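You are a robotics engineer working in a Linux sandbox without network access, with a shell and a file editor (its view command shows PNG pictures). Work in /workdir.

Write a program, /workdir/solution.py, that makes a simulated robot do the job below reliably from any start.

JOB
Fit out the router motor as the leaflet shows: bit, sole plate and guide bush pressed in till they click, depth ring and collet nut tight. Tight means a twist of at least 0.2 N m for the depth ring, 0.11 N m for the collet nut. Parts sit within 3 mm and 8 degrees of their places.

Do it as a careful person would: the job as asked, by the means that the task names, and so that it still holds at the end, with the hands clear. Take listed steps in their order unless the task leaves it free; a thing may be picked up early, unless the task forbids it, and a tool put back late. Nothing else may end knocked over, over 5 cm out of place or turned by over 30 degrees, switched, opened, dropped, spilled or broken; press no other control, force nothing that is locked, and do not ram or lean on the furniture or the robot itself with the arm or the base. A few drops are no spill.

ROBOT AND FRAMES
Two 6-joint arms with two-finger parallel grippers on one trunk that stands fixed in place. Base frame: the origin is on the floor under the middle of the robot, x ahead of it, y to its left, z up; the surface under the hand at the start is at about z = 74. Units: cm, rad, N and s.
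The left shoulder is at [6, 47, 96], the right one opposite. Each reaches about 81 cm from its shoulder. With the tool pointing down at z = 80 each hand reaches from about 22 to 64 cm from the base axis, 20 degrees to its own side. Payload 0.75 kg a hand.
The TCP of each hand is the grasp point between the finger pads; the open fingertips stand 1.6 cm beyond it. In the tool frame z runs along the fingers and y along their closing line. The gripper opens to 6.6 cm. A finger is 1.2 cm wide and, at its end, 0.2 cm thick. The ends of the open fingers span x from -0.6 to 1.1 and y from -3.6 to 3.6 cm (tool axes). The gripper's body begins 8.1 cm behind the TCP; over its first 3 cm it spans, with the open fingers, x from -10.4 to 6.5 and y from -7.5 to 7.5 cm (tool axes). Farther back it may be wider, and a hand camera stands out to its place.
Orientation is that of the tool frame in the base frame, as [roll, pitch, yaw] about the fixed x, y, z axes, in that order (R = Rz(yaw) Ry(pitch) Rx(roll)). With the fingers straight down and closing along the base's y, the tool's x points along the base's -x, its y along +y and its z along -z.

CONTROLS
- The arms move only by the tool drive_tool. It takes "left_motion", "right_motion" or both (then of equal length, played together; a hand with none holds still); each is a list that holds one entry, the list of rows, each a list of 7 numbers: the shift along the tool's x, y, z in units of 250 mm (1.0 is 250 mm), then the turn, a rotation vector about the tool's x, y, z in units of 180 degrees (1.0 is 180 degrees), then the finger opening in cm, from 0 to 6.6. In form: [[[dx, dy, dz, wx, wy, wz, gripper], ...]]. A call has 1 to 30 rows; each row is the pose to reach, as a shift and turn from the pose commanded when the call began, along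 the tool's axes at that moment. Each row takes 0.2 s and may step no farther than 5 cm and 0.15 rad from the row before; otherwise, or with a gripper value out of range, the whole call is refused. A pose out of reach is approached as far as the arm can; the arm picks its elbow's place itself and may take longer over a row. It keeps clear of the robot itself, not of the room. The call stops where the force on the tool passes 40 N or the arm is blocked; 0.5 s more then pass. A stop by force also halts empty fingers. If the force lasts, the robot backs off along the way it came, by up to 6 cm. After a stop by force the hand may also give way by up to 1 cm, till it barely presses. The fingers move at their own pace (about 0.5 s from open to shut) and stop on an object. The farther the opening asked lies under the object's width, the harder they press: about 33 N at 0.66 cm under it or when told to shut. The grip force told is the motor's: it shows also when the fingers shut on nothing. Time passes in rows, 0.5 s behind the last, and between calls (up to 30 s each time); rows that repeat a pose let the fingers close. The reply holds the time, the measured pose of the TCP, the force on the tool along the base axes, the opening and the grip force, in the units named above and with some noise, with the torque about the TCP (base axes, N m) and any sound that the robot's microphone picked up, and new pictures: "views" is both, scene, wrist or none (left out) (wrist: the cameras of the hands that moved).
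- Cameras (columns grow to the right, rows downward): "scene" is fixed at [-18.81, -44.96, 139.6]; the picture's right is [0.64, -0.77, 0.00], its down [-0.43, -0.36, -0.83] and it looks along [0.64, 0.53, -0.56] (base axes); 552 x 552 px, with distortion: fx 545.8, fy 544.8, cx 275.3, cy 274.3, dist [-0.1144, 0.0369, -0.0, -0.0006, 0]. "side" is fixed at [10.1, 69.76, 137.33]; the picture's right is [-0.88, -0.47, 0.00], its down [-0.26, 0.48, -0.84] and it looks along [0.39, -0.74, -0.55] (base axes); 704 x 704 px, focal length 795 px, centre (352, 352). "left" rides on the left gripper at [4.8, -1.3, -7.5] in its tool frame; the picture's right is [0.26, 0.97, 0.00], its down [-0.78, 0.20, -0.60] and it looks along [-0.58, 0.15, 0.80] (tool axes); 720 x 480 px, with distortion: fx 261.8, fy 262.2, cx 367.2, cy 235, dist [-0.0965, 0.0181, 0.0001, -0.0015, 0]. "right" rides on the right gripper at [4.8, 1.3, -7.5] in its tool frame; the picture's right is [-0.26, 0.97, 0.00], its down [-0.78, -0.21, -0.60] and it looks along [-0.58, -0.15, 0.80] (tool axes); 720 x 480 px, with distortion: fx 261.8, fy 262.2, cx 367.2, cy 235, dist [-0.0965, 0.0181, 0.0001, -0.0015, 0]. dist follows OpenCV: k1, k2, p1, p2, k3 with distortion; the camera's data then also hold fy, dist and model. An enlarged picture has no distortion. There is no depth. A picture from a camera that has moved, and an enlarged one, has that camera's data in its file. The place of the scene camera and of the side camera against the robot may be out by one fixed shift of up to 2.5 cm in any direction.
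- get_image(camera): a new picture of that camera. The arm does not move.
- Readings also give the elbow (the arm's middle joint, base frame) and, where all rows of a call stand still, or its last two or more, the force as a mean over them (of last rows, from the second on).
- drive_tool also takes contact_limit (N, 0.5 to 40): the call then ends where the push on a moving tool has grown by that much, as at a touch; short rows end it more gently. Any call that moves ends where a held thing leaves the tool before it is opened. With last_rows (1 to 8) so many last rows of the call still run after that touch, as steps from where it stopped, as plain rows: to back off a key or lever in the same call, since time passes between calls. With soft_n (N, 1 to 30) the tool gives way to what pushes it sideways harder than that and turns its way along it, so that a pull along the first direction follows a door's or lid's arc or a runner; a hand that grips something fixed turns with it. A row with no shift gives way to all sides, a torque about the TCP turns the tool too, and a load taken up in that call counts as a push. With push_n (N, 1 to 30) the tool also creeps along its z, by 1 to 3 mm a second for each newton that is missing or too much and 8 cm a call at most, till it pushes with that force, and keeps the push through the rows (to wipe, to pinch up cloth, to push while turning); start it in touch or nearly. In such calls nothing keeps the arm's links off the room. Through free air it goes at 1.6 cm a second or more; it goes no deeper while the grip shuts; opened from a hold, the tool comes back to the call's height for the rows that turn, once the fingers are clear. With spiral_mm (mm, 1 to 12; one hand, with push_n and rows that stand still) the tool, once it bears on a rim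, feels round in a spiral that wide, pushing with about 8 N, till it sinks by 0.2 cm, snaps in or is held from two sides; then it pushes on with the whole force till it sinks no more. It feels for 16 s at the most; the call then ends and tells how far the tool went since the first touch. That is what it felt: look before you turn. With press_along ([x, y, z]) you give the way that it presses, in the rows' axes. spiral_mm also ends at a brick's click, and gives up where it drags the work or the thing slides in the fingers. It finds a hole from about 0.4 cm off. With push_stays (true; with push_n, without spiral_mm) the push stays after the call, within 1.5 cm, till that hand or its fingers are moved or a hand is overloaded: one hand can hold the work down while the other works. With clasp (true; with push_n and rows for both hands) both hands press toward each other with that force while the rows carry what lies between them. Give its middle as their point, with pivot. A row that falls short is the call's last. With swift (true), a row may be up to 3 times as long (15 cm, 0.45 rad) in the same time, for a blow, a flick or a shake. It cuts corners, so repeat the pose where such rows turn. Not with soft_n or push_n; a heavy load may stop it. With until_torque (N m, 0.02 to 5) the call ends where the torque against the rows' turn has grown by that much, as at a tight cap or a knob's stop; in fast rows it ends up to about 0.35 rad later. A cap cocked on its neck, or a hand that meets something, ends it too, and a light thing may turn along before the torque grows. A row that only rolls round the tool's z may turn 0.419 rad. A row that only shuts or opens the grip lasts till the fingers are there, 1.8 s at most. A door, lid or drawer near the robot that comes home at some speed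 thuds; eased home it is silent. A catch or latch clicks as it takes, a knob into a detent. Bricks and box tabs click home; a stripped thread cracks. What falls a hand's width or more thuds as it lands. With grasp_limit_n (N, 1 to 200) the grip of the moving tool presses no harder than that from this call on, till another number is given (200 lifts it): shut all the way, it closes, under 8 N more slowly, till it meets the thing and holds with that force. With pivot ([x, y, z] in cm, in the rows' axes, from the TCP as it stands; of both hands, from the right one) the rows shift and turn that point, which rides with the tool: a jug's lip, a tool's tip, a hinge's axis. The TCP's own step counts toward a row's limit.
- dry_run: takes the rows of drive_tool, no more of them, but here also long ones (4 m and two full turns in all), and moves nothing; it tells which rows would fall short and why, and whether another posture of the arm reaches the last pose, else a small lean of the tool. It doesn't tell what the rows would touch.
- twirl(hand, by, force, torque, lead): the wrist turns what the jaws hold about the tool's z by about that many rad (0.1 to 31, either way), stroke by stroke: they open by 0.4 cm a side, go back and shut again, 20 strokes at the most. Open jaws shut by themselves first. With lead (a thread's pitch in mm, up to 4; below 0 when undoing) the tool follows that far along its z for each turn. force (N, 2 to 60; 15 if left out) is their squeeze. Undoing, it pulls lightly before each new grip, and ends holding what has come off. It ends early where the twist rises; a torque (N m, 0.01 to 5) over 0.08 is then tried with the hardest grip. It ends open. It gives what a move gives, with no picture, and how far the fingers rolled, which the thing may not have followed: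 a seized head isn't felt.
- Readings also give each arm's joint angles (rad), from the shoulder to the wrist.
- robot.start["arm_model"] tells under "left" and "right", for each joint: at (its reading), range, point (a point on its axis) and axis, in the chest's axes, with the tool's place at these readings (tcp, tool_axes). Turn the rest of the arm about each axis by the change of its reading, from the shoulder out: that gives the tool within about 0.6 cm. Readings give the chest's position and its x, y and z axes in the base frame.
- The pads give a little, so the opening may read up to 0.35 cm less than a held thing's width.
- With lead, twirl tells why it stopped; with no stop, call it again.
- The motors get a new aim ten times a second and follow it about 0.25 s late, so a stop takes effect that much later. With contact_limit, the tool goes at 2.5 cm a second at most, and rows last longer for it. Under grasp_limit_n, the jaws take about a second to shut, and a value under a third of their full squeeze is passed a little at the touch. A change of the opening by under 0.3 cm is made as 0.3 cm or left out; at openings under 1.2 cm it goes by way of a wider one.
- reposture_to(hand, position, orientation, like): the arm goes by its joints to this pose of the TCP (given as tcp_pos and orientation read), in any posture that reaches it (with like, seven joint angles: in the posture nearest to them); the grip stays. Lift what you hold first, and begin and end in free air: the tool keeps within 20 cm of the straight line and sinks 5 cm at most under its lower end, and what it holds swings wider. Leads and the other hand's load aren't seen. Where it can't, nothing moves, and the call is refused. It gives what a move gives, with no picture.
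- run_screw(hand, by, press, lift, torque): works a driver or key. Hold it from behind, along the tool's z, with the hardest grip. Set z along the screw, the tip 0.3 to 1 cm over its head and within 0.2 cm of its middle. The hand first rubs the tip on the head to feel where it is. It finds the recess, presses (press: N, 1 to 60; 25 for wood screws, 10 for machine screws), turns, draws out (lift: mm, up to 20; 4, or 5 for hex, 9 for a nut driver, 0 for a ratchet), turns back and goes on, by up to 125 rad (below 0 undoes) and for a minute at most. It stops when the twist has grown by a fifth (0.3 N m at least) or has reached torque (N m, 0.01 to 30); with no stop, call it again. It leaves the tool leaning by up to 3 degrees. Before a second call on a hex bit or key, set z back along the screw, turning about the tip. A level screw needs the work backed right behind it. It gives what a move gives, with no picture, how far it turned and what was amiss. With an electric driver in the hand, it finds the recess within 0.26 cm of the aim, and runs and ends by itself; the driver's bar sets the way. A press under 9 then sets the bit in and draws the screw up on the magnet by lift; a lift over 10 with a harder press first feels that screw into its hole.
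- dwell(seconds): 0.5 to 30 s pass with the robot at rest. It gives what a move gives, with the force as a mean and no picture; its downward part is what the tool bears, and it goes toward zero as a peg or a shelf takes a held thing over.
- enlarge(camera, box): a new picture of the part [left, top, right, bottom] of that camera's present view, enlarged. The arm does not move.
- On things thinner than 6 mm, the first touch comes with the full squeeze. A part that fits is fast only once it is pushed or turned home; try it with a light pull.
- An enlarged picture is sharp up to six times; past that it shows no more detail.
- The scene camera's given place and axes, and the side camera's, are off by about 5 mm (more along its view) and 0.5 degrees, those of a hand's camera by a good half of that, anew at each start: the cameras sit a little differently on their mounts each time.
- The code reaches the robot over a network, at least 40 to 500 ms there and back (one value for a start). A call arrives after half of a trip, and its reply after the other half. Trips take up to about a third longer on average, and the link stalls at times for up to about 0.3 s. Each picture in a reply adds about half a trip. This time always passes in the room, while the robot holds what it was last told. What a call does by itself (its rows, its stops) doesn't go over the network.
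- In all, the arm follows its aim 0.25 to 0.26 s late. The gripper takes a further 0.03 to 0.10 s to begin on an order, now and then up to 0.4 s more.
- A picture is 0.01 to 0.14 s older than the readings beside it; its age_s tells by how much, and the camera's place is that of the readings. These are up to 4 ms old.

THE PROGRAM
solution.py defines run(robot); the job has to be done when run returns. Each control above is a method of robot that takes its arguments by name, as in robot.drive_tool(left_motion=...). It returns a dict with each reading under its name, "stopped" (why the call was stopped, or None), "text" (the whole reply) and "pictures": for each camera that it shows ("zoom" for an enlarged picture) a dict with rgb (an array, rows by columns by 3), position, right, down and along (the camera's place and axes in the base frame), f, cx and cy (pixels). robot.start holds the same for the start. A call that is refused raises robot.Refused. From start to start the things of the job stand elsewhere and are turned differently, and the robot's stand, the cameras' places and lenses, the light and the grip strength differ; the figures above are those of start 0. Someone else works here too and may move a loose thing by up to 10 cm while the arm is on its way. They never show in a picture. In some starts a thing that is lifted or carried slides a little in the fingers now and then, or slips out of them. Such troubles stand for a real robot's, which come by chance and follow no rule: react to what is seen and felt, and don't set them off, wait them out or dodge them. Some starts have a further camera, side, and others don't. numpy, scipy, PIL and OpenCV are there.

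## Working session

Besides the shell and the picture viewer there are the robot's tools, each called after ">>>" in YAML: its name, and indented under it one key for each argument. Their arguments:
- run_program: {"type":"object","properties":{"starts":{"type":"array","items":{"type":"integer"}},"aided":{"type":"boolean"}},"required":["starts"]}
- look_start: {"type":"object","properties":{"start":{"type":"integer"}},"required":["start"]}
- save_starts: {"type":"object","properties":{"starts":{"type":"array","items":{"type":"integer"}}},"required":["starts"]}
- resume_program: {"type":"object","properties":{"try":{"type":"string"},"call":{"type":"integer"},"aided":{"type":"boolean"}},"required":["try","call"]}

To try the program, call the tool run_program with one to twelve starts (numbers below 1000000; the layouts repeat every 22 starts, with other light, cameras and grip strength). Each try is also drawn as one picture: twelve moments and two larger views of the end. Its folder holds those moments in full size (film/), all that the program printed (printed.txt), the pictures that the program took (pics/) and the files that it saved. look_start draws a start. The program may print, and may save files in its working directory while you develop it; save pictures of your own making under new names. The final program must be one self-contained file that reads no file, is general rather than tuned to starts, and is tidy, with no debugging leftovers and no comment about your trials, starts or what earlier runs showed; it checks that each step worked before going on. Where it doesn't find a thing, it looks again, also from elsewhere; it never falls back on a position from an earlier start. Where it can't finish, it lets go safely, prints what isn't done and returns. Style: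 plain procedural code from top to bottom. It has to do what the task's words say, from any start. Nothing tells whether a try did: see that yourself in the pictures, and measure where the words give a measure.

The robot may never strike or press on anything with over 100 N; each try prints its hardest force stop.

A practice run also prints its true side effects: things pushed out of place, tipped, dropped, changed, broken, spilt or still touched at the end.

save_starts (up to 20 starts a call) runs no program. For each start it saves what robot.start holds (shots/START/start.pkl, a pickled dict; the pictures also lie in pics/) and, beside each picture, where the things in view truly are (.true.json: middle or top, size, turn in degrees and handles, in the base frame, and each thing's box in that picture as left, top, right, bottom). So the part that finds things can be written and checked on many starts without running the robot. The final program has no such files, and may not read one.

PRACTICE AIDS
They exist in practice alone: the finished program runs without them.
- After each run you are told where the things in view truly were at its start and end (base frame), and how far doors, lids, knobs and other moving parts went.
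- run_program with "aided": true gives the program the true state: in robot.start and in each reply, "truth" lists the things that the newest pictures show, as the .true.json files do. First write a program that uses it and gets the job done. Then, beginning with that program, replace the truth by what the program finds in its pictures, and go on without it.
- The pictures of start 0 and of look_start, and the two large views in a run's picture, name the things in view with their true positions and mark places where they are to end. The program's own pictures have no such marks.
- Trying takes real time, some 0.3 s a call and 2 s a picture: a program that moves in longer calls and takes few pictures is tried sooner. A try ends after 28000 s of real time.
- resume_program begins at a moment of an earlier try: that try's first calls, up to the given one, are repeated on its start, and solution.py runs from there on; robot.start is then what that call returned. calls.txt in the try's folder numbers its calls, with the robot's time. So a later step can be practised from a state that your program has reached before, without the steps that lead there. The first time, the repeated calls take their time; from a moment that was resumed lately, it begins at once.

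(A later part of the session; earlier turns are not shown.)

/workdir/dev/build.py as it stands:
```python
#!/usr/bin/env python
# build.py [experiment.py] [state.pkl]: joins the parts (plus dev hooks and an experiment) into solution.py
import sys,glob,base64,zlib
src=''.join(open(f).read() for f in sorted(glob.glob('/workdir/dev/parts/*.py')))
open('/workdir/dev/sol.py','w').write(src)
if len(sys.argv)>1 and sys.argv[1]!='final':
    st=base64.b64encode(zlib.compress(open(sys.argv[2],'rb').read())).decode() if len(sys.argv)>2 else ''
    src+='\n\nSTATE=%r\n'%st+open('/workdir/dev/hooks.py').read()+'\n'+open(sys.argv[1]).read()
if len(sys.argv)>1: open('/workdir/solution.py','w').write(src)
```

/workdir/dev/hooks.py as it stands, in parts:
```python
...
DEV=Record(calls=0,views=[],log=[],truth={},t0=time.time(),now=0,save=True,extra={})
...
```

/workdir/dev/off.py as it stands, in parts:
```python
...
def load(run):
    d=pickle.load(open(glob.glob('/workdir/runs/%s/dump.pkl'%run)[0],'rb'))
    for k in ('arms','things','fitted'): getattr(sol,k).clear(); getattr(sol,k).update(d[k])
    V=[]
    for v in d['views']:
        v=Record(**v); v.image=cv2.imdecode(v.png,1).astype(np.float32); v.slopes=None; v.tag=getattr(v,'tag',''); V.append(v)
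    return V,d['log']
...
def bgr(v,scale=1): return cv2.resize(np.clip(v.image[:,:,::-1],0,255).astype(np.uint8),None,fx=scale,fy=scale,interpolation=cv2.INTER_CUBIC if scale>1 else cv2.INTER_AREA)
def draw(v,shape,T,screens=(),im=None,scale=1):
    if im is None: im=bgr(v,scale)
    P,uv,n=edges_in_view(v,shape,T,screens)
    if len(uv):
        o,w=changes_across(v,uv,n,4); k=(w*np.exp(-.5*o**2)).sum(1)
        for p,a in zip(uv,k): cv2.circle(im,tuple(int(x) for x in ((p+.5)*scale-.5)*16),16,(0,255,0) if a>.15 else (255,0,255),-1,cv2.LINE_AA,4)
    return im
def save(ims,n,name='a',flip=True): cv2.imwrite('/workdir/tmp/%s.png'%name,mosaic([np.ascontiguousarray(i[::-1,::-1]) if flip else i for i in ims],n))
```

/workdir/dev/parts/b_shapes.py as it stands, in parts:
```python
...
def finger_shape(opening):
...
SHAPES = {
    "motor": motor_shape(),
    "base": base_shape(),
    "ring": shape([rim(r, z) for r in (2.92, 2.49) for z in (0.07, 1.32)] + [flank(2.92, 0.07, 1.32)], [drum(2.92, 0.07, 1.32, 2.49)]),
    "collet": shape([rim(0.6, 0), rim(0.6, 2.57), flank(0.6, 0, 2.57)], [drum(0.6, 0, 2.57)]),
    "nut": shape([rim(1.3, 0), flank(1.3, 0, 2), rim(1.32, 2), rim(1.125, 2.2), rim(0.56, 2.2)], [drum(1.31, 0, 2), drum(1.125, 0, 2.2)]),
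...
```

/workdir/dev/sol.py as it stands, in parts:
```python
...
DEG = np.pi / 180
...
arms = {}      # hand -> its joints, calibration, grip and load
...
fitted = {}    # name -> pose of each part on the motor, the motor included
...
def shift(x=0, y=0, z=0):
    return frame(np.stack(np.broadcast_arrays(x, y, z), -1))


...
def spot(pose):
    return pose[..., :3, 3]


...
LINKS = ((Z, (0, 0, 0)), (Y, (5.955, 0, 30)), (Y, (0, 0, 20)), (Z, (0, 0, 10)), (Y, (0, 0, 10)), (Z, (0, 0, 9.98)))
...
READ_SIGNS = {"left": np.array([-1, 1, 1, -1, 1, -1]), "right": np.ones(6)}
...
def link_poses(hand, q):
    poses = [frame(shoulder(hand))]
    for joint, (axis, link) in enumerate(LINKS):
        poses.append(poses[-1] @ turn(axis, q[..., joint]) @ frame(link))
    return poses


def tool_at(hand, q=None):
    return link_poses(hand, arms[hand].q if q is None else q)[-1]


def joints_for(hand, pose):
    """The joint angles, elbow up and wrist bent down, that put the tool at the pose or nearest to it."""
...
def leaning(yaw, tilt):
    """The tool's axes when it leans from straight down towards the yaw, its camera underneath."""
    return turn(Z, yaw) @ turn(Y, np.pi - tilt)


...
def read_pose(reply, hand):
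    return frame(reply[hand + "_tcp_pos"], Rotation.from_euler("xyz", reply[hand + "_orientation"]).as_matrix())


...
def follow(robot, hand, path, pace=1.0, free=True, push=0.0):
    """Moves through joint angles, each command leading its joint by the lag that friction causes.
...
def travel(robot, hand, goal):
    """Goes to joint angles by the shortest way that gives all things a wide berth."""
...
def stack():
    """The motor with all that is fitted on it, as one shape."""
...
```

>>> resume_program:
  try: "011_start0"
  call: 71

```text
start 0: the program ran to its end; ended at 147 s after 57 calls; force stops 0; side effects: trim ring is still touched; picture: runs/012_start0/film.png
truly, at the start (base frame, cm): collet middle [40.4, -30.8, 75.3], turned -179.0 degrees; router base middle [31.2, 23.5, 78.8], turned 74.0 degrees; chip shield middle [47.0, -24.8, 76.9], turned -3.0 degrees; depth ring middle [32.5, -0.5, 74.7], turned 117.0 degrees; collet nut middle [33.2, -14.2, 75.1], turned -5.0 degrees; template bit middle [47.2, -19.7, 77.6], turned -93.0 degrees; sole plate middle [47.4, 30.1, 75.8], turned -51.0 degrees; guide bush middle [31.4, -26.1, 74.7], turned -121.0 degrees; collet block middle [47.2, -19.7, 74.9], turned -93.0 degrees; leaflet middle [67.1, 4.9, 87.3], turned -96.0 degrees; sole rest middle [47.4, 30.1, 74.7], turned -51.0 degrees
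truly, at the end (base frame, cm): collet middle [40.4, -30.8, 75.3], turned -179.0 degrees; router base middle [31.2, 23.5, 78.8], turned 74.0 degrees; chip shield middle [47.0, -24.8, 76.9], turned -3.0 degrees; depth ring middle [47.5, -1.0, 83.8], turned 57.0 degrees; collet nut middle [33.2, -14.2, 75.1], turned -5.0 degrees; template bit middle [47.2, -19.7, 77.6], turned -93.0 degrees; sole plate middle [47.4, 30.1, 75.8], turned -51.0 degrees; guide bush middle [31.4, -26.1, 74.7], turned -121.0 degrees; leaflet middle [67.1, 4.9, 87.3], turned -96.0 degrees; collet block middle [47.2, -19.7, 74.9], turned -93.0 degrees; sole rest middle [47.4, 30.1, 74.7], turned -51.0 degrees
rray([-0.05,  0.01,  0.04])), (0.76, array([-0.06, -0.01,  0.07]))]
[98 t=129 r=97] settled [-0.22  0.08 -0.15 -0.2   0.    0.2 ]
[100 t=129 r=99] measure 0.51 [  0.09  -0.03   6.57   0.6   -0.4  -70.  ] slip [ 0.01 -0.02  0.01  0.3   0.   -0.  ] [(0.76, array([-0.04,  0.03,  0.06])), (0.74, array([-0.03,  0.03,  0.04]))]
[105 t=134 r=105] settled [-0.04 -0.07  0.03  0.   -0.1  -0.2 ]
[107 t=134 r=107] measure 0.49 [ -0.03  -0.03   6.23  -0.7    0.4  -69.8 ] slip [-0.04  0.03  0.02 -0.5  -0.   -0.  ] [(0.77, array([-0.03,  0.01,  0.04])), (0.77, array([-0.01,  0.04,  0.02]))]
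[107 t=134 r=107] checkpoint hover
[108 t=136 r=109] went 5.3 [ 0.123 -0.045  0.088] [ 1.1 -0.3  1.6]
[110 t=136 r=111] measure 0.51 [  0.06  -0.05   5.41  -0.2    0.2  -70.2 ] slip [ 0.   -0.05  0.01 -0.4   0.3  -0.  ] [(0.83, array([-0.05,  0.01,  0.05])), (0.83, array([-0.02,  0.03,  0.03]))]
[111 t=138 r=112] went 4.5 [ 0.033 -0.015 -0.042] [ 0.9 -1.3  1.7]
[113 t=138 r=114] measure 0.51 [  0.03  -0.03   4.46   0.2   -0.4  -70.3 ] slip [ 0.02  0.01  0.    0.1  -0.1   0.  ] [(0.8, array([-0.07,  0.02,  0.03])), (0.83, array([-0.05,  0.02,  0.08]))]
[114 t=139 r=116] went 3.5 [ 0.003 -0.085  0.108] [ 2.1 -0.4  1.6]
[116 t=139 r=118] measure 0.46 [ -0.03  -0.05   3.58  -0.2   -0.3  -70.2 ] slip [-0.03 -0.   -0.03 -0.2  -0.1   0.  ] [(0.77, array([-0.06,  0.01,  0.03])), (0.79, array([-0.06,  0.01,  0.08]))]
[117 t=141 r=119] went 2.5 [-0.037 -0.105  0.108] [0.3 0.2 1.6]
[119 t=141 r=121] measure 0.48 [ -0.04  -0.13   2.56  -0.9   -1.3  -70.3 ] slip [ 0.04 -0.   -0.05  0.   -1.1   0.  ] [(0.78, array([-0.05,  0.  ,  0.03])), (0.84, array([-0.05,  0.02,  0.07]))]
[120 t=143 r=122] went 1.9 [-0.007 -0.025 -0.002] [-3.7  2.5  0.3]
[122 t=143 r=125] measure 0.47 [ -0.05  -0.02   1.96   0.4    0.7  -70.2 ] slip [-0.02 -0.04  0.06 -0.1   1.   -0.  ] [(0.8, array([-0.04,  0.02,  0.03])), (0.82, array([-0.04,  0.03,  0.06]))]
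[123 t=144 r=127] went 1.2 [ 0.013 -0.115  0.118] [-1.1 -0.2  1.4]
[125 t=144 r=129] measure 0.45 [ -0.05   0.02   1.25   0.5    1.6  -70.  ] slip [-0.14 -0.   -0.06 -0.6   1.8  -0.  ] [(0.83, array([-0.05,  0.01,  0.03])), (0.78, array([-0.01,  0.04,  0.04]))]
[126 t=146 r=131] went 0.5 [-0.017 -0.035  0.308] [-8.1 11.5 13.3]
[128 t=146 r=133] measure 0.49 [ -0.03  -0.09   0.87  -0.8   -0.6  -70.1 ] slip [ 0.05 -0.03  0.06  0.3  -0.8  -0.  ] [(0.83, array([-0.03, -0.02,  0.01])), (0.83, array([0.03, 0.01, 0.  ]))]
[128 t=146 r=133] checkpoint down
[128 t=146 r=133] end
```

```bash
cd /workdir/dev; head -20 ../runs/012_start0/printed.txt; cat >> off.py <<'E'
def show_measures(run,picks,scale=1,raw=False):
    V,log=load(run); ims=[]
    M=[l for l in log if l['kind']=='measure']
    for k in picks:
        l=M[k]; fitted.clear(); fitted.update(l['fitted']); st=stack(); F=[(finger_shape(o),T) for o,T in l['fingers']]
        for i,P in zip(l['views'],l['poses']):
            v=V[i]; v.pose=P
            if raw: ims.append(bgr(v,scale)); continue
            im=draw(v,st,fitted['motor'],F+[(SHAPES[l['name']],l['pose'])],scale=scale)
            ims.append(draw(v,SHAPES[l['name']],l['pose'],F+[(st,fitted['motor'])],im,scale))
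    save(ims,2)
E
python -c "
from off import *
show_measures('012_start0',[3,7,-1])"
```

```text
[71 t=0 r=60] ring (np.float64(0.6226556697368223), 'left') tilt 45.0 -10.004810556527735 -69.81794350027907
[73 t=101 r=63] look 0.75 [-0.31 -0.04  0.26  0.    0.   -0.  ]
[75 t=103 r=65] look 0.67 [ 0.05 -0.01 -0.06  0.    0.    0.  ]
[79 t=107 r=68] at grip [ 0.01  0.01 -0.03 -0.1  -0.    0.1 ]
[80 t=108 r=69] opening 5.71 33.0 [ 0.04 -0.   -0.03 -0.1   0.1   0.3 ]
[82 t=110 r=72] held 0.64 [ 0.06 -0.07 -0.02 -0.3   0.1   0.  ] 5.71
[82 t=110 r=72] watch [ 0.99   0.303  1.824 -0.694  0.469  1.006]
[83 t=115 r=78] True
[84 t=118 r=82] True
[86 t=118 r=84] measure 0.54 [  0.15   0.04   9.09   0.9    0.   -70.4 ] slip [ 0.13  0.05 -0.1   0.3   0.4  -0.  ] [(0.8, array([-0.1 ,  0.07,  0.08])), (0.75, array([-0.04, -0.01,  0.06]))]
[91 t=123 r=89] settled [ 0.12 -0.14  0.08 -0.1   0.1  -0.2 ]
[93 t=123 r=91] measure 0.49 [ -0.05  -0.17   7.31   0.    -0.7  -69.8 ] slip [ 0.18  0.04 -0.04  0.5  -0.7  -0.  ] [(0.77, array([-0.05,  0.01,  0.04])), (0.76, array([-0.06, -0.01,  0.07]))]
[98 t=129 r=97] settled [-0.22  0.08 -0.15 -0.2   0.    0.2 ]
[100 t=129 r=99] measure 0.51 [  0.09  -0.03   6.57   0.6   -0.4  -70.  ] slip [ 0.01 -0.02  0.01  0.3   0.   -0.  ] [(0.76, array([-0.04,  0.03,  0.06])), (0.74, array([-0.03,  0.03,  0.04]))]
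[105 t=134 r=105] settled [-0.04 -0.07  0.03  0.   -0.1  -0.2 ]
[107 t=134 r=107] measure 0.49 [ -0.03  -0.03   6.23  -0.7    0.4  -69.8 ] slip [-0.04  0.03  0.02 -0.5  -0.   -0.  ] [(0.77, array([-0.03,  0.01,  0.04])), (0.77, array([-0.01,  0.04,  0.02]))]
[107 t=134 r=107] checkpoint hover
[108 t=136 r=109] went 5.3 [ 0.123 -0.045  0.088] [ 1.1 -0.3  1.6]
[110 t=136 r=111] measure 0.51 [  0.06  -0.05   5.41  -0.2    0.2  -70.2 ] slip [ 0.   -0.05  0.01 -0.4   0.3  -0.  ] [(0.83, array([-0.05,  0.01,  0.05])), (0.83, array([-0.02,  0.03,  0.03]))]
[111 t=138 r=112] went 4.5 [ 0.033 -0.015 -0.042] [ 0.9 -1.3  1.7]
```

View /workdir/tmp/a.png

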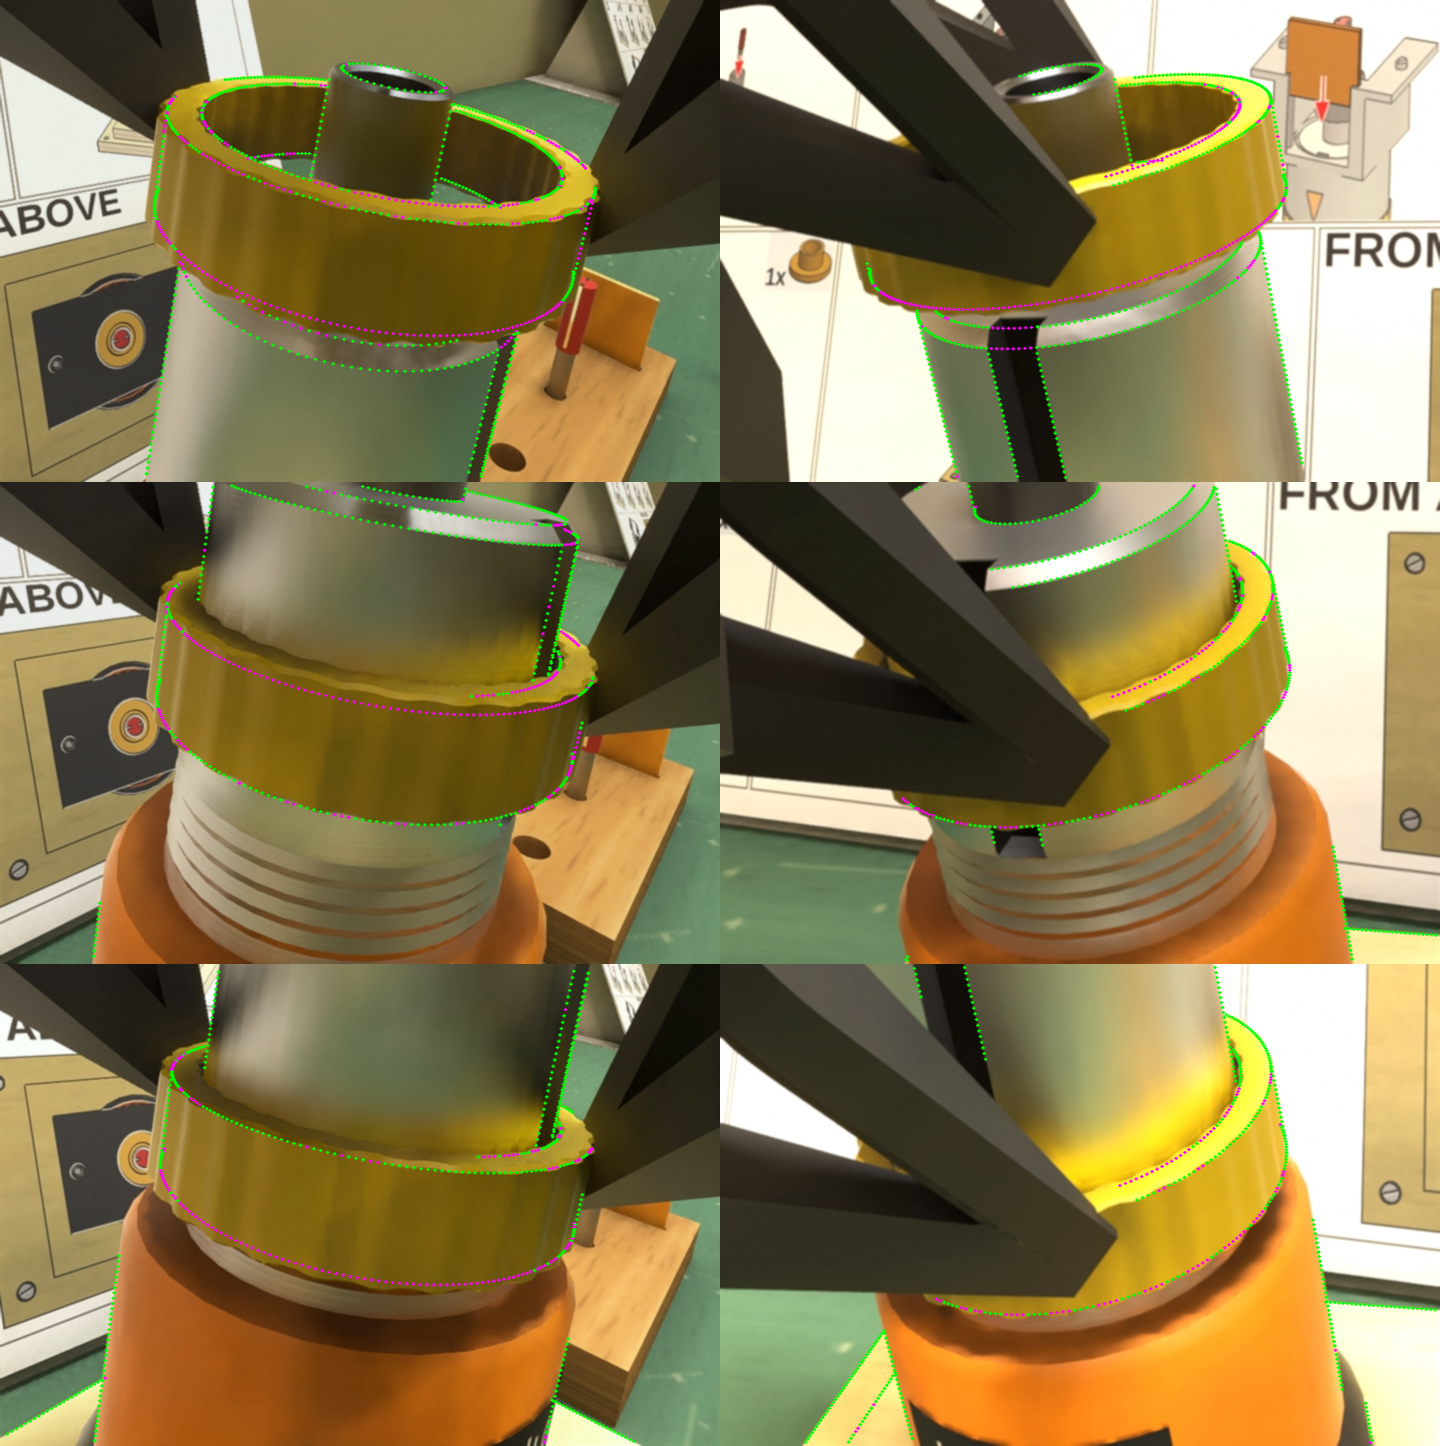

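```bash
cd /workdir/dev; cat >> hooks.py <<'E'
_send=send
def send(robot,hand,commands,**o):
    a=arms[hand]; q0=a.q-a.offset; t0=DEV.now
    r=_send(robot,hand,commands,**o)
    DEV.log.append(dict(kind='send',hand=hand,q0=q0,cmd=joints_for(hand,np.array(commands)),q=a.q-a.offset,aim=a.aim-a.offset,force=a.force,torque=a.torque,t0=t0,t=DEV.now,call=DEV.calls,tag=DEV.extra.get('tag'),opening=a.opening))
    return r
E
cat > x4.py <<'E'
def experiment(robot):
    h='left'; arm=arms[h]; rng=np.random.default_rng(0)
    T=shift(42,8,92)@leaning(-60*DEG,45*DEG); q0=joints_for(h,T); print(q0)
    travel(robot,h,q0-0.05); follow(robot,h,[q0])
    c=joints_for(h,arm.command)
    def go(c,n=1,tag=''):
        DEV.extra['tag']=tag; send(robot,h,[tool_at(h,c)]*n)
    w=np.array([1,2.5,1.5,1.5,1.5,1.5])
    go(c,10,'dwell'); go(c,20,'dwell')
    for k in range(10): c=c+0.0006; go(c,1,'up')
    for k in range(20): c=c-0.001*w; go(c,1,'down')
    go(c,10,'dwell'); go(c,20,'dwell')
    for k in range(20): c=c+0.001*w; go(c,1,'up2')
    arm.aim=arm.q.copy()
    for size in (0.03,0.01,0.004):
        DEV.extra['tag']='rand%g'%size
        for k in range(15):
            follow(robot,h,[q0+rng.uniform(-size,size,6)],pace=0.5,free=False)
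E
python build.py x4.py ../runs/011_start0/state_survey.pkl
```

```text
(no output)
```

>>> resume_program:
  try: "011_start0"
  call: 71

```text
start 0: the program ran to its end; ended at 206 s after 101 calls; force stops 0; side effects: none; picture: runs/013_start0/film.png
truly, at the start (base frame, cm): collet middle [40.4, -30.8, 75.3], turned -179.0 degrees; router base middle [31.2, 23.5, 78.8], turned 74.0 degrees; chip shield middle [47.0, -24.8, 76.9], turned -3.0 degrees; depth ring middle [32.5, -0.5, 74.7], turned 117.0 degrees; collet nut middle [33.2, -14.2, 75.1], turned -5.0 degrees; template bit middle [47.2, -19.7, 77.6], turned -93.0 degrees; sole plate middle [47.4, 30.1, 75.8], turned -51.0 degrees; guide bush middle [31.4, -26.1, 74.7], turned -121.0 degrees; collet block middle [47.2, -19.7, 74.9], turned -93.0 degrees; leaflet middle [67.1, 4.9, 87.3], turned -96.0 degrees; sole rest middle [47.4, 30.1, 74.7], turned -51.0 degrees
truly, at the end (base frame, cm): collet middle [40.4, -30.8, 75.3], turned -179.0 degrees; router base middle [31.2, 23.5, 78.8], turned 74.0 degrees; chip shield middle [47.0, -24.8, 76.9], turned -3.0 degrees; depth ring middle [32.5, -0.5, 74.7], turned 117.0 degrees; collet nut middle [33.2, -14.2, 75.1], turned -5.0 degrees; template bit middle [47.2, -19.7, 77.6], turned -93.0 degrees; sole plate middle [47.4, 30.1, 75.8], turned -51.0 degrees; guide bush middle [31.4, -26.1, 74.7], turned -121.0 degrees; leaflet middle [67.1, 4.9, 87.3], turned -96.0 degrees; sole rest middle [47.4, 30.1, 74.7], turned -51.0 degrees; collet block middle [47.2, -19.7, 74.9], turned -93.0 degrees
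[-0.746  0.3    1.865 -0.788  0.3    0.981]
[172 t=206 r=51] end
```

```bash
cd /workdir/dev; cat > t5.py <<'E'
from off import *
V,log=load('013_start0'); L=[l for l in log if l['kind']=='send']
np.set_printoptions(precision=1)
def taus(l):
    q=l['q']; P=link_poses(l['hand'],q); ax=np.array([p[:3,a] for p,(a,_) in zip(P,LINKS)]); lev=(spot(P[-1])-spot(np.array(P[:-1])))/100
    return np.cross(ax,lev)@l['force']+ax@l['torque']
q0=L[1]['q']
for l in L[1:57]: print('%-6s'%l['tag'],'q',(1000*(l['q']-q0)),'lag',(1000*(l['q']-l['cmd'][-1])),'tau*10',10*taus(l))
D=np.array([l['q']-l['cmd'][-1] for l in L]); T=np.array([taus(l) for l in L])
for j in range(6):
    p=np.polyfit(D[:,j],T[:,j],1); print(j,p,'%.3f'%np.std(T[:,j]-np.polyval(p,D[:,j])))
for l in L[57:]: print(l['tag'],len(l['cmd']),'move',1000*(l['aim']-l['q0']),'miss',1000*(l['q']-l['aim']),'lag',1000*(l['q']-l['cmd'][-1]))
E
python t5.py
```

```text
None   q [0. 0. 0. 0. 0. 0.] lag [ -2.8   2.9   1.3 -12.   -9.6  15.8] tau*10 [ 0.  -8.  -7.8 -0.5 -2.4  0.2]
dwell  q [1.9 1.6 2.  2.5 5.7 0.1] lag [-0.9  4.6  3.3 -9.5 -3.8 15.9] tau*10 [-1.2 -0.2 -0.3  0.2 -0.4  0.3]
dwell  q [2.4 3.  3.3 1.5 6.9 1.2] lag [ -0.4   6.    4.7 -10.6  -2.7  17. ] tau*10 [-2.8 -6.6 -5.  -0.5 -1.   0.2]
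up     q [ 2.4  3.   4.1 -0.5  6.4  3.3] lag [ -1.    5.4   4.9 -13.1  -3.8  18.5] tau*10 [-1.4 -4.7 -2.  -0.7  0.1 -0.4]
up     q [ 2.6  3.2  4.6 -2.4  6.   5.4] lag [ -1.4   5.    4.8 -15.6  -4.8  20. ] tau*10 [ 1.4 -5.7 -1.1  0.4 -0.4  0.4]
up     q [ 2.7  3.5  4.4  8.1  8.4 -5.5] lag [-1.9  4.6  3.9 -5.7 -3.   8.5] tau*10 [-5.3 -3.7  1.7 -0.2  1.6  0. ]
up     q [ 4.1  3.9  4.6 15.1 11.7 -8.5] lag [-1.1  4.5  3.5  0.7 -0.3  4.9] tau*10 [-3.3  1.9  4.1  0.1  1.5 -0.1]
up     q [ 5.8  4.   5.5  1.4 11.1  4.8] lag [  0.1   3.9   3.8 -13.6  -1.5  17.6] tau*10 [-3.2 -5.1 -4.5 -0.2 -0.3  0.5]
up     q [ 5.7  4.1  6.  -0.1 10.6  6.2] lag [ -0.7   3.5   3.7 -15.7  -2.6  18.4] tau*10 [ 1.9 -6.7 -5.1 -0.3 -1.5  0.1]
up     q [  6.7   4.6   5.9 -10.3  13.4  18.3] lag [ -0.3   3.3   3.1 -26.6  -0.4  29.9] tau*10 [-0.3 -6.2 -9.1 -0.4 -2.2  0.4]
up     q [ 7.3  5.   5.3 -4.9 14.9 13.4] lag [ -0.3   3.2   1.9 -21.8   0.5  24.4] tau*10 [-0.9 -9.  -9.7 -1.  -2.  -0.1]
up     q [ 9.1  7.1  7.6 -7.5 14.4 19.4] lag [  0.9   4.6   3.5 -25.   -0.6  29.9] tau*10 [-3.8 -3.4 -3.3 -0.6 -0.3  0. ]
up     q [ 9.7  7.4  8.  -3.5 14.5 13.3] lag [  0.9   4.3   3.4 -21.5  -1.1  23.1] tau*10 [ 0.1 -4.4 -2.3 -0.4 -0.2 -0.2]
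down   q [  9.3   7.3   7.8  33.6  14.9 -28.7] lag [  1.5   6.7   4.6  17.1   0.8 -17.4] tau*10 [-1.  -2.   5.5  0.   2.5 -0.4]
down   q [  9.5   7.6   7.4  32.4  15.4 -28.9] lag [  2.7   9.5   5.8  17.4   2.9 -16.1] tau*10 [-2.6  0.6  6.   0.6  2.8  0.3]
down   q [  8.8   8.    7.6  14.7  13.6 -12.1] lag [ 3.  12.4  7.5  1.2  2.5  2.2] tau*10 [ 2.3 -0.1  5.4  1.   2.   0.3]
down   q [  8.2   8.4   6.8  20.9  14.7 -21.5] lag [ 3.4 15.3  8.2  8.9  5.1 -5.7] tau*10 [-1.3  1.7  6.1  0.4  2.4 -0. ]
down   q [ 8.2  7.2  6.7 -6.1 13.1  2.4] lag [  4.4  16.6   9.5 -16.6   5.   19.7] tau*10 [-2.3 -2.8  0.4 -0.1  1.5 -0. ]
down   q [  7.3   8.4   5.2  12.1  11.9 -17.3] lag [ 4.5 20.4  9.6  3.   5.3  1.5] tau*10 [2.4 1.8 3.5 0.6 0.1 0. ]
down   q [  7.2   8.1   5.4   5.8  11.3 -12.8] lag [ 5.4 22.5 11.2 -1.7  6.2  7.5] tau*10 [-4.9  5.3  7.7  0.6  3.2  0.2]
down   q [  4.9   7.3   5.8   0.3   5.9 -16. ] lag [ 4.1 24.3 13.1 -5.7  2.3  5.8] tau*10 [ 0.9  2.2  0.7  0.2 -0.   0.1]
down   q [  0.7   7.5   4.2  17.5   4.3 -32.3] lag [ 0.9 27.  13.  13.   2.2 -9. ] tau*10 [1.1 2.9 2.3 0.4 0.8 0.2]
down   q [  1.7   6.6   4.7 -12.3   0.1  -6. ] lag [  2.9  28.5  15.  -15.4  -0.5  18.8] tau*10 [-2.2  6.2  4.8 -0.2  2.1 -0.4]
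down   q [  1.    6.3   3.6  -7.5   0.1 -12.8] lag [ 3.2 30.7 15.4 -9.   1.  13.5] tau*10 [2.6 9.4 7.9 1.3 0.8 0.4]
down   q [  1.    6.2   2.8 -11.6  -0.7 -11.1] lag [  4.2  33.2  16.2 -11.6   1.7  16.7] tau*10 [ 2.3  7.4  6.1  0.8  0.5 -0. ]
down   q [ -0.3   5.8   1.5  -5.7  -0.4 -18. ] lag [ 3.9 35.2 16.3 -4.2  3.5 11.4] tau*10 [-0.   8.5  6.1  0.6  1.6 -0. ]
down   q [ -7.2   5.    1.   -5.2 -10.7 -28. ] lag [-2.  36.9 17.3 -2.2 -5.3  2.8] tau*10 [-1.4  5.9  2.7  0.1  0.1  0. ]
down   q [ -6.1   5.   -3.6 -16.8  -6.5 -16.7] lag [  0.1  39.4  14.3 -12.3   0.4  15.6] tau*10 [-2.2  3.6 -3.5 -0.3 -0.1  0.2]
down   q [ -5.5  -1.2  -3.4  -7.5  -9.6 -30.3] lag [ 1.7 35.8 15.9 -1.5 -1.2  3.5] tau*10 [ 4.   9.8  0.9 -0.3 -1.4 -0.7]
down   q [ -7.9  -1.1  -6.5  18.  -11.9 -57.8] lag [  0.3  38.4  14.3  25.5  -2.  -22.5] tau*10 [-1.9  8.8  7.2  0.4  1.2 -0.1]
down   q [ -8.4  -3.3  -7.1  -9.4 -12.5 -36.5] lag [ 0.8 38.7 15.3 -0.4 -1.1  0.3] tau*10 [ 1.2 11.   4.7  0.2  0.2 -0.3]
down   q [ -8.1  -7.5  -7.4 -29.4 -13.3 -13.9] lag [  2.1  36.9  16.4 -18.9  -0.4  24.4] tau*10 [ 1.3  9.8  0.9  0.5 -0.5  0.3]
down   q [ -8.8  -9.4  -6.7 -16.1 -15.4 -28.8] lag [ 2.4 37.5 18.6 -4.1 -1.  11. ] tau*10 [-0.4  5.3  2.3 -0.3  0.3 -0.5]
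dwell  q [ -8.5 -11.2  -8.5 -15.9 -14.6 -29.3] lag [ 2.7 35.7 16.8 -3.9 -0.2 10.5] tau*10 [ 0.1 10.   4.4  0.3 -0.  -0.1]
dwell  q [ -8.7 -13.5 -11.5 -12.3 -14.  -32.4] lag [ 2.5 33.5 13.9 -0.3  0.4  7.4] tau*10 [-1.3  9.   4.5  0.7  0.9  0.3]
up2    q [ -8.5 -13.3 -12.  -32.9 -13.1  -8.8] lag [  1.7  31.1  11.9 -22.4  -0.2  29.5] tau*10 [-4.2  0.  -4.1 -0.7  0.4  0. ]
up2    q [ -8.9 -14.3 -10.7 -50.6 -14.9   9.7] lag [  0.3  27.6  11.6 -41.7  -3.5  46.5] tau*10 [ 0.5  0.4 -6.1 -0.4 -1.4  0.2]
up2    q [ -9.4 -14.3 -11.9  -8.  -15.1 -33.8] lag [-1.2 25.2  8.9 -0.5 -5.2  1.6] tau*10 [-1.5  5.4 -2.1 -0.3 -0.5 -0. ]
up2    q [ -9.1 -14.6 -10.9 -14.1 -13.7 -27.6] lag [-1.9 22.3  8.4 -8.1 -5.3  6.2] tau*10 [-0.1  5.9  0.6  0.  -1.   0. ]
up2    q [ -6.8 -14.2 -11.1  -5.4 -11.7 -31.2] lag [-0.6 20.2  6.8 -0.9 -4.8  1.1] tau*10 [-1.4 -2.6 -5.6 -0.3 -2.1  0.2]
up2    q [ -6.9 -14.4 -10.4 -16.  -10.9 -16.9] lag [ -1.7  17.5   5.9 -13.   -5.5  13.9] tau*10 [ 2.2 -0.7 -3.4 -0.1 -2.3  0. ]
up2    q [ -5.5 -14.4  -8.8 -23.1  -6.8  -8.2] lag [ -1.3  15.1   6.  -21.6  -2.9  21.1] tau*10 [ 2.3 -2.8 -7.4 -0.6 -3.  -0. ]
up2    q [ -5.6 -14.6  -7.7   2.6  -6.2 -27.1] lag [-2.4 12.3  5.7  2.6 -3.8  0.7] tau*10 [ 0.5 -7.5 -7.  -0.7 -2.3 -0.2]
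up2    q [ -2.4 -14.4  -6.8 -12.7  -0.7  -7.3] lag [ -0.2  10.    5.1 -14.3   0.2  19. ] tau*10 [-3.2 -0.6 -4.9 -0.5 -1.3  0.2]
up2    q [ -1.3 -14.2  -6.3 -24.   -0.4   3.8] lag [ -0.1   7.8   4.  -27.   -1.   28.6] tau*10 [-5.  -6.5 -8.3 -0.7 -0.6  0.4]
up2    q [ -1.  -14.5  -2.7   2.4  -1.2 -14.9] lag [-0.8  5.   6.2 -2.2 -3.3  8.4] tau*10 [-1.7  2.1  0.1 -0.6 -0.3 -0.5]
up2    q [  0.1 -14.   -1.3 -13.7   1.7   5.8] lag [ -0.7   3.    6.  -19.7  -1.9  27.6] tau*10 [-2.2 -5.1 -6.  -0.9 -0.8 -0.1]
up2    q [  1.  -13.2   1.1  -7.1   1.7  -4.2] lag [ -0.8   1.3   6.9 -14.6  -3.4  16.1] tau*10 [-4.4 -4.  -6.5 -0.9 -0.2  0.1]
up2    q [  0.9 -10.4   3.7 -11.8  -0.    3.2] lag [ -1.9   1.6   8.  -20.8  -6.6  22.1] tau*10 [-0.4 -5.4 -3.4 -0.6 -0.9 -0.3]
up2    q [ 3.4 -7.8  3.6 -8.2  3.5  1.9] lag [ -0.4   1.7   6.4 -18.8  -4.6  19.2] tau*10 [-1.7 -6.1 -2.7  0.1 -0.4  0.5]
up2    q [ 3.5 -5.3  2.6  4.4  6.1 -8.7] lag [-1.3  1.7  3.9 -7.6 -3.5  7.1] tau*10 [ 2.  -8.6 -6.3 -0.5 -2.6 -0.1]
up2    q [ 3.8 -4.4  4.2  4.2  7.7 -4.5] lag [-2.   0.   4.1 -9.3 -3.4  9.8] tau*10 [-0.1 -3.  -1.6 -0.8 -0.7 -0.6]
up2    q [ 5.3  0.2  5.3  4.2  7.1 -1. ] lag [ -1.5   2.2   3.6 -10.8  -5.5  11.8] tau*10 [-2.6  2.2  4.6  0.3  1.3 -0.1]
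up2    q [5.8 2.3 4.8 3.6 8.5 2.3] lag [ -2.    1.8   1.7 -12.9  -5.6  13.6] tau*10 [-5.8 -5.6 -7.4 -1.2 -0.8 -0. ]
up2    q [  6.1   6.5   5.7  28.1  14.  -19. ] lag [-2.7  3.4  1.  10.1 -1.6 -9.2] tau*10 [-4.  -2.2  0.7 -0.7  1.1 -0.5]
rand0.03 q [ 10.9  -3.1 -33.9 -25.8  28.9  28.2] lag [ -0.   42.4  16.7 -16.5  -1.8  19.2] tau*10 [ 0.8 13.9 10.3  1.4  1.2  0.1]
0 [14.5 -0. ] 0.287
1 [35.7 -0.6] 0.350
2 [70.9 -0.6] 0.433
3 [1.3 0. ] 0.059
4 [16.7 -0. ] 0.241
5 [ 0.3 -0. ] 0.027
rand0.03 3 move [ -4.6  15.7  31.4  61.1  -6.7 -58.8] miss [-3.3  0.1 -1.4 10.5 -2.9  1. ] lag [ 2.5  2.7 -1.6  1.2  4.5  3.6]
rand0.03 3 move [ 18.3 -41.9  12.6 -56.    5.7  31.4] miss [ -1.4  11.5  -3.5  22.3   9.1 -23.7] lag [-4.2 42.1 -3.6 11.7  0.5 -8.7]
rand0.03 3 move [-32.1  11.9 -38.6 -25.3 -20.6  30.1] miss [ -6.7  -2.4   3.2  22.   -9.  -28.6] lag [ -0.9   0.2  21.2  11.5  -1.6 -13.6]
rand0.03 3 move [25.7  2.4 54.9 29.4  9.9 28.8] miss [-0.8  0.8  3.2 -5.2  2.9  0.4] lag [ -3.6   3.4   3.  -14.5  -5.7  15.4]
rand0.03 3 move [  5.2  -2.8 -54.9 -10.3 -12.5 -20.8] miss [-2.9  2.4  5.2 12.8 -6.4 -2. ] lag [-5.8 33.  23.1  2.3  1.   0.7]
rand0.03 3 move [ -9.2  27.7  42.7 -34.6   9.2   2.7] miss [ -2.4  -0.1  -5.2  27.8   9.1 -29.5] lag [  3.4   2.4  -5.4  17.3   0.5 -14.5]
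rand0.03 3 move [  8.9 -32.9 -27.4   4.1 -29.7  47.6] miss [  0.6  10.8  -4.9   5.8   0.4 -12.7] lag [-2.3 41.4 13.  -3.4  7.8  2.3]
rand0.03 4 move [-31.2  18.9  28.6 -44.9  38.6 -21.1] miss [-4.8 -2.4 -0.2 19.4  4.3 -7.8] lag [ 1.   0.2 -0.4  8.9 -4.3 -5.1]
rand0.03 4 move [ 19.9 -38.5 -20.   14.  -43.1   7.4] miss [  1.8   9.   -2.2  10.8   2.2 -16.3] lag [-1.1 39.6 15.7  1.5  9.6 -1.3]
rand0.03 2 move [  2.3  -6.1 -19.4 -23.8   1.9  53.5] miss [ -0.7   5.4  -1.6  33.1   7.7 -38.6] lag [ -3.6  35.9  16.3  22.6  -0.9 -23.6]
rand0.03 3 move [-11.6  39.2  18.1 -61.6  12.2  53.9] miss [ -3.3  -0.1  -1.9  19.1   5.2 -19.1] lag [ 2.5  2.5 -2.1  8.6 -3.4 -4.1]
rand0.03 2 move [ 17.7   0.8  10.  -19.1  -5.7  23.2] miss [  1.    1.5  -4.2  29.5  -0.8 -30.4] lag [ -1.9   4.1  -4.4  19.    6.6 -15.4]
rand0.03 3 move [ 29.5 -31.2  19.7  -6.   -4.6  17.8] miss [ -1.   13.4  -8.5  24.3  -1.  -28.3] lag [ -3.8  44.   -8.7  13.8   6.4 -13.3]
rand0.03 2 move [-31.1   3.1   5.7   1.8 -23.9  24.9] miss [-0.9  2.2 -3.5  5.5 -2.  -7.5] lag [ 4.9  4.8 -3.6 -3.8  5.4  7.5]
rand0.01 2 move [ 14.6  -6.9 -18.9 -24.2  34.8   2.9] miss [ -2.1   6.7  -2.8  33.5   5.1 -36.1] lag [ -4.9  37.3  15.1  23.   -3.5 -21.1]
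rand0.01 2 move [-13.5  -6.6  20.3 -34.3 -15.1  21.6] miss [ 0.8  7.  -0.9 -0.1  1.1  3. ] lag [  6.6  37.5  -1.  -10.6   8.5  18. ]
rand0.01 2 move [ 12.2  -7.9 -11.6  -5.6  -1.8  11. ] miss [  2.4   7.3  -3.7  15.1   2.3 -14.2] lag [-0.5 37.9 14.2  4.6  9.7  0.8]
rand0.01 2 move [-17.6 -11.1  10.6 -25.3   3.2  -4.1] miss [ 0.4  8.6  3.8 -3.6  2.6 14.8] lag [  6.2  39.2   3.6 -14.1  -6.   17.5]
rand0.01 2 move [ 14.  -13.    2.5   4.4  -2.6 -13.8] miss [  3.4  10.5   4.6 -11.5   7.8  23.7] lag [  0.6  41.1   4.4 -20.8  -0.8  26.4]
rand0.01 2 move [-11.7 -12.1  -3.8  21.5 -17.  -20.2] miss [ -0.4   9.1  -0.9 -10.1  -0.5  18.2] lag [  5.4  39.7  17.  -19.4   6.9  20.9]
rand0.01 2 move [ 11.2 -13.2 -16.    4.6   7.  -12. ] miss [ 2.3  8.6 -1.2  2.9 10.5  6.9] lag [-0.6 39.2 16.7 -6.3  1.9  9.5]
rand0.01 2 move [-3.9 -1.9  4.5 -2.9 -5.9 -5.4] miss [ 0.4  0.5  2.1 -8.6 -1.6 18.1] lag [  6.2  31.    1.9 -17.9   5.8  20.8]
rand0.01 2 move [  2.6  -4.3   3.2  14.7   2.2 -27.7] miss [1.5 4.7 0.1 4.7 7.8 4.6] lag [-1.3 35.3 -0.1 -4.5 -0.9  7.3]
rand0.01 2 move [-12.6   6.1 -10.3  -4.7 -16.4   9.1] miss [ -2.6  -2.1   3.9   5.7  -6.3 -10.8] lag [ 3.2  0.4 21.9 -3.5  1.1  4.2]
rand0.01 2 move [-5.3 -8.8 -3.2 -4.6  3.5  8.3] miss [-2.3  8.5 -0.9 -4.3  7.   1.6] lag [  3.6  39.1  17.  -14.8  -1.6  16.6]
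rand0.01 2 move [ 20.9 -13.3  16.6  -7.6  -4.8  -7.1] miss [ 0.9  8.5  0.8 -0.4 -9.1 13.2] lag [ -1.9  39.1   0.7 -10.9  -1.7  15.8]
rand0.01 2 move [-10.    8.5  -2.6   5.4   6.9  -4.5] miss [-2.9 -0.1 -1.4 18.1  5.  -8.3] lag [ 2.9  2.5 16.5  8.8 -3.6 -5.7]
rand0.01 2 move [10.7 -9.2 -7.3 -4.3 -4.  -5.3] miss [ 1.4  9.1  1.2 -4.7 -2.9 20. ] lag [ -1.4  39.7  19.1 -15.2   4.5  22.6]
rand0.01 2 move [-1.5 -3.1  5.3  3.9 15.1 -8.6] miss [-2.4  2.1  0.4 14.7  3.7 -3.5] lag [ 3.4 32.7  0.2  5.4 -4.9 -0.8]
rand0.004 2 move [ -2.3 -10.4  -6.6 -22.5 -10.5  -4.2] miss [ -5.5   6.4  -1.1  31.5   0.2 -22. ] lag [  0.3  37.   16.8  21.    7.6 -19.4]
rand0.004 2 move [  1.8  -1.1   4.5 -32.2  -4.4  24.9] miss [ -0.4   1.4   1.5  15.6  -1.6 -18.6] lag [-3.3 31.9  1.3  5.1  5.8 -3.6]
rand0.004 2 move [  1.4  -7.9   1.9 -15.7   1.6  20.6] miss [  1.1   7.8  -1.7  20.5  -1.8 -19.2] lag [-1.7 38.4 -1.9 10.   5.6 -4.2]
rand0.004 2 move [  2.5  -3.8  -3.6 -23.6   5.6  14.6] miss [ 2.2  2.9  3.5 -9.2  3.7  8.7] lag [ -0.7  33.5  21.4 -19.7  -4.9  23.7]
rand0.004 2 move [-5.4 -2.8  1.7  8.2 -5.1 -4.3] miss [0.2 2.2 0.2 1.7 2.7 5.4] lag [ 6.  32.8  0.  -7.6 10.1  8. ]
rand0.004 2 move [-3.4 -3.9 -7.4  3.5 -6.  -8.2] miss [-1.6  3.3 -1.1 16.6 -0.1 -8. ] lag [ 4.2 33.8 16.8  7.3  7.3 -5.4]
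rand0.004 2 move [  7.2  -2.6   7.9 -16.3   6.7   5.9] miss [ -2.2   2.7   1.3   7.7   1.7 -13.5] lag [-5.1 33.3  1.1 -2.8 -6.9  1.5]
rand0.004 2 move [-4.2 -5.9 -1.7 -8.7 -5.  13.8] miss [-2.6  4.4  0.1  4.4 -3.8 -6.3] lag [ 3.2 35.  18.  -6.1  3.6  8.7]
rand0.004 2 move [ 7.4 -2.4 -1.3 -5.8  3.8 11.3] miss [  1.6   3.5  -3.2   9.6   8.6 -11.8] lag [-1.3 34.  14.7 -0.9 -0.   3.2]
rand0.004 2 move [-6.2 -1.4 -0.9 -6.8 -8.7 13.3] miss [-1.6 -0.6 -0.2 -1.7 -3.6  1.6] lag [  4.2  29.9  17.7 -12.3   3.8  16.6]
rand0.004 2 move [ 2.3  3.7  5.1 -0.9  6.2 -4.7] miss [ -0.1  -1.8  -0.1  19.8   4.3 -12.2] lag [-2.9  0.8 -0.3  9.3 -4.3 -9.5]
rand0.004 2 move [  3.8   1.4  -5.8 -17.   -7.7   9.9] miss [  2.9  -1.   -1.   15.9  -1.3 -16.4] lag [ 0.1  1.5 16.9  5.4  6.1 -1.4]
rand0.004 2 move [ -2.9   1.    4.3 -19.2   5.2  14.5] miss [ 3.8 -1.1  3.2  0.8  1.1  0.1] lag [ 0.9  1.4  3.  -9.7 -7.5 15.1]
rand0.004 2 move [-3.4  1.1 -0.7 -1.6 -1.7  1. ] miss [ 0.9  0.1 -5.9  9.8  3.8 -7.4] lag [ 6.7  2.7 12.  -0.7 11.2  7.6]
rand0.004 2 move [ -3.6  -4.1   3.9 -11.5  -6.9   5.6] miss [-2.1  3.1  5.1  5.3 -7.  -6.1] lag [ 3.7 33.7  4.9 -5.2  0.4  8.9]
```

```bash
cd /workdir/dev; cat > x4.py <<'E'
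def experiment(robot):
    h='left'; arm=arms[h]; rng=np.random.default_rng(0)
    T=shift(42,8,92)@leaning(-60*DEG,45*DEG); q0=joints_for(h,T); print(q0)
    travel(robot,h,q0-0.05); follow(robot,h,[q0])
    c=joints_for(h,arm.command)
    def rep(tag):
        r=DEV.last; print(tag,r['left_tcp_pos'],r['left_orientation'],r['left_joint angles'],(1000*(np.delete(r['left_joint angles'],2)*READ_SIGNS[h]-joints_for(h,read_pose(r,h)))).round(1))
    for k in range(5): robot.dwell(seconds=0.5); rep('dwell')
    for k in range(5): send(robot,h,[tool_at(h,c)]); rep('same')
    for k in range(8): c=c+0.0006; send(robot,h,[tool_at(h,c)]); rep('up')
E
python build.py x4.py ../runs/011_start0/state_survey.pkl
```

```text
(no output)
```

>>> resume_program:
  try: "011_start0"
  call: 71

```text
start 0: the program ran to its end; ended at 118 s after 20 calls; force stops 0; side effects: none; picture: runs/014_start0/film.png
truly, at the start (base frame, cm): collet middle [40.4, -30.8, 75.3], turned -179.0 degrees; router base middle [31.2, 23.5, 78.8], turned 74.0 degrees; chip shield middle [47.0, -24.8, 76.9], turned -3.0 degrees; depth ring middle [32.5, -0.5, 74.7], turned 117.0 degrees; collet nut middle [33.2, -14.2, 75.1], turned -5.0 degrees; template bit middle [47.2, -19.7, 77.6], turned -93.0 degrees; sole plate middle [47.4, 30.1, 75.8], turned -51.0 degrees; guide bush middle [31.4, -26.1, 74.7], turned -121.0 degrees; collet block middle [47.2, -19.7, 74.9], turned -93.0 degrees; leaflet middle [67.1, 4.9, 87.3], turned -96.0 degrees; sole rest middle [47.4, 30.1, 74.7], turned -51.0 degrees
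truly, at the end (base frame, cm): collet middle [40.4, -30.8, 75.3], turned -179.0 degrees; router base middle [31.2, 23.5, 78.8], turned 74.0 degrees; chip shield middle [47.0, -24.8, 76.9], turned -3.0 degrees; depth ring middle [32.5, -0.5, 74.7], turned 117.0 degrees; collet nut middle [33.2, -14.2, 75.1], turned -5.0 degrees; template bit middle [47.2, -19.7, 77.6], turned -93.0 degrees; sole plate middle [47.4, 30.1, 75.8], turned -51.0 degrees; guide bush middle [31.4, -26.1, 74.7], turned -121.0 degrees; leaflet middle [67.1, 4.9, 87.3], turned -96.0 degrees; sole rest middle [47.4, 30.1, 74.7], turned -51.0 degrees; collet block middle [47.2, -19.7, 74.9], turned -93.0 degrees
[-0.746  0.3    1.865 -0.788  0.3    0.981]
dwell [42.53, 8.61, 92.06] [-3.114, 0.796, 2.126] [0.723, 0.298, 0.0, 1.871, 0.866, 0.309, -1.051] [-0.7  0.1 -0.3  2.5 -1.1 -2.8]
dwell [42.52, 8.63, 92.02] [-3.114, 0.796, 2.127] [0.723, 0.298, 0.0, 1.871, 0.866, 0.309, -1.051] [-0.6  0.1 -1.8  5.   0.6 -4.8]
dwell [42.5, 8.62, 91.99] [-3.114, 0.794, 2.128] [0.723, 0.298, 0.0, 1.871, 0.866, 0.311, -1.051] [ 0.5 -0.3 -1.2 -3.4  2.8  4.8]
dwell [42.49, 8.64, 91.96] [-3.114, 0.794, 2.128] [0.723, 0.298, 0.0, 1.873, 0.866, 0.311, -1.051] [ 0.3 -0.3 -0.5 -0.3  3.5  1.4]
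dwell [42.47, 8.65, 91.93] [-3.112, 0.794, 2.128] [0.723, 0.3, 0.0, 1.873, 0.866, 0.311, -1.051] [-0.5  1.3 -1.2  6.4  1.9 -5.8]
same [42.47, 8.65, 91.91] [-3.112, 0.792, 2.127] [0.723, 0.3, 0.0, 1.873, 0.866, 0.311, -1.051] [-0.7  0.7  0.3  0.2 -0.3 -0.4]
same [42.46, 8.66, 91.89] [-3.112, 0.792, 2.127] [0.723, 0.3, 0.0, 1.873, 0.866, 0.311, -1.051] [-0.7  0.7 -0.6  2.1  0.3 -2.5]
same [42.49, 8.66, 91.86] [-3.112, 0.792, 2.127] [0.723, 0.3, 0.0, 1.873, 0.866, 0.311, -1.051] [-1.2 -0.5  0.1  3.9  0.3 -4.7]
same [42.48, 8.66, 91.85] [-3.112, 0.79, 2.128] [0.723, 0.3, 0.0, 1.873, 0.866, 0.311, -1.051] [-0.5 -0.6  0.9 -5.5 -0.1  5.7]
same [42.48, 8.67, 91.83] [-3.112, 0.79, 2.128] [0.723, 0.3, 0.0, 1.873, 0.866, 0.311, -1.051] [-0.7 -0.8  0.4 -3.6  0.2  3.6]
up [42.47, 8.67, 91.82] [-3.11, 0.791, 2.129] [0.723, 0.3, 0.0, 1.873, 0.867, 0.311, -1.052] [-1.2 -0.9 -0.4  3.2 -0.2 -2.8]
up [42.47, 8.69, 91.82] [-3.11, 0.791, 2.129] [0.723, 0.3, 0.0, 1.874, 0.867, 0.311, -1.052] [-1.6 -0.5 -0.   4.2 -0.3 -4. ]
up [42.47, 8.68, 91.8] [-3.11, 0.79, 2.128] [0.723, 0.3, 0.0, 1.874, 0.869, 0.311, -1.056] [-1.7 -1.3  1.  -0.1 -1.6  1.5]
up [42.48, 8.83, 91.67] [-3.117, 0.784, 2.122] [0.721, 0.302, 0.0, 1.874, 0.845, 0.311, -1.035] [-0.7  0.6 -0.6  7.3 -1.8 -8.9]
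up [42.46, 8.8, 91.68] [-3.115, 0.785, 2.124] [0.721, 0.302, 0.0, 1.874, 0.853, 0.311, -1.044] [-0.2  0.7 -0.9  3.1 -1.3 -1.9]
up [42.45, 8.76, 91.69] [-3.114, 0.787, 2.124] [0.721, 0.302, 0.0, 1.874, 0.864, 0.311, -1.054] [ 0.   0.4 -1.2  0.5 -0.7  0.2]
up [42.46, 8.78, 91.67] [-3.115, 0.789, 2.121] [0.721, 0.302, 0.0, 1.876, 0.871, 0.311, -1.065] [-1.3  0.2 -0.7  6.5 -0.4 -4.7]
up [42.46, 8.88, 91.53] [-3.117, 0.784, 2.119] [0.719, 0.304, 0.0, 1.876, 0.864, 0.316, -1.061] [-0.4  0.9 -1.5  4.3  3.3 -2.5]
[91 t=118 r=10] end
```

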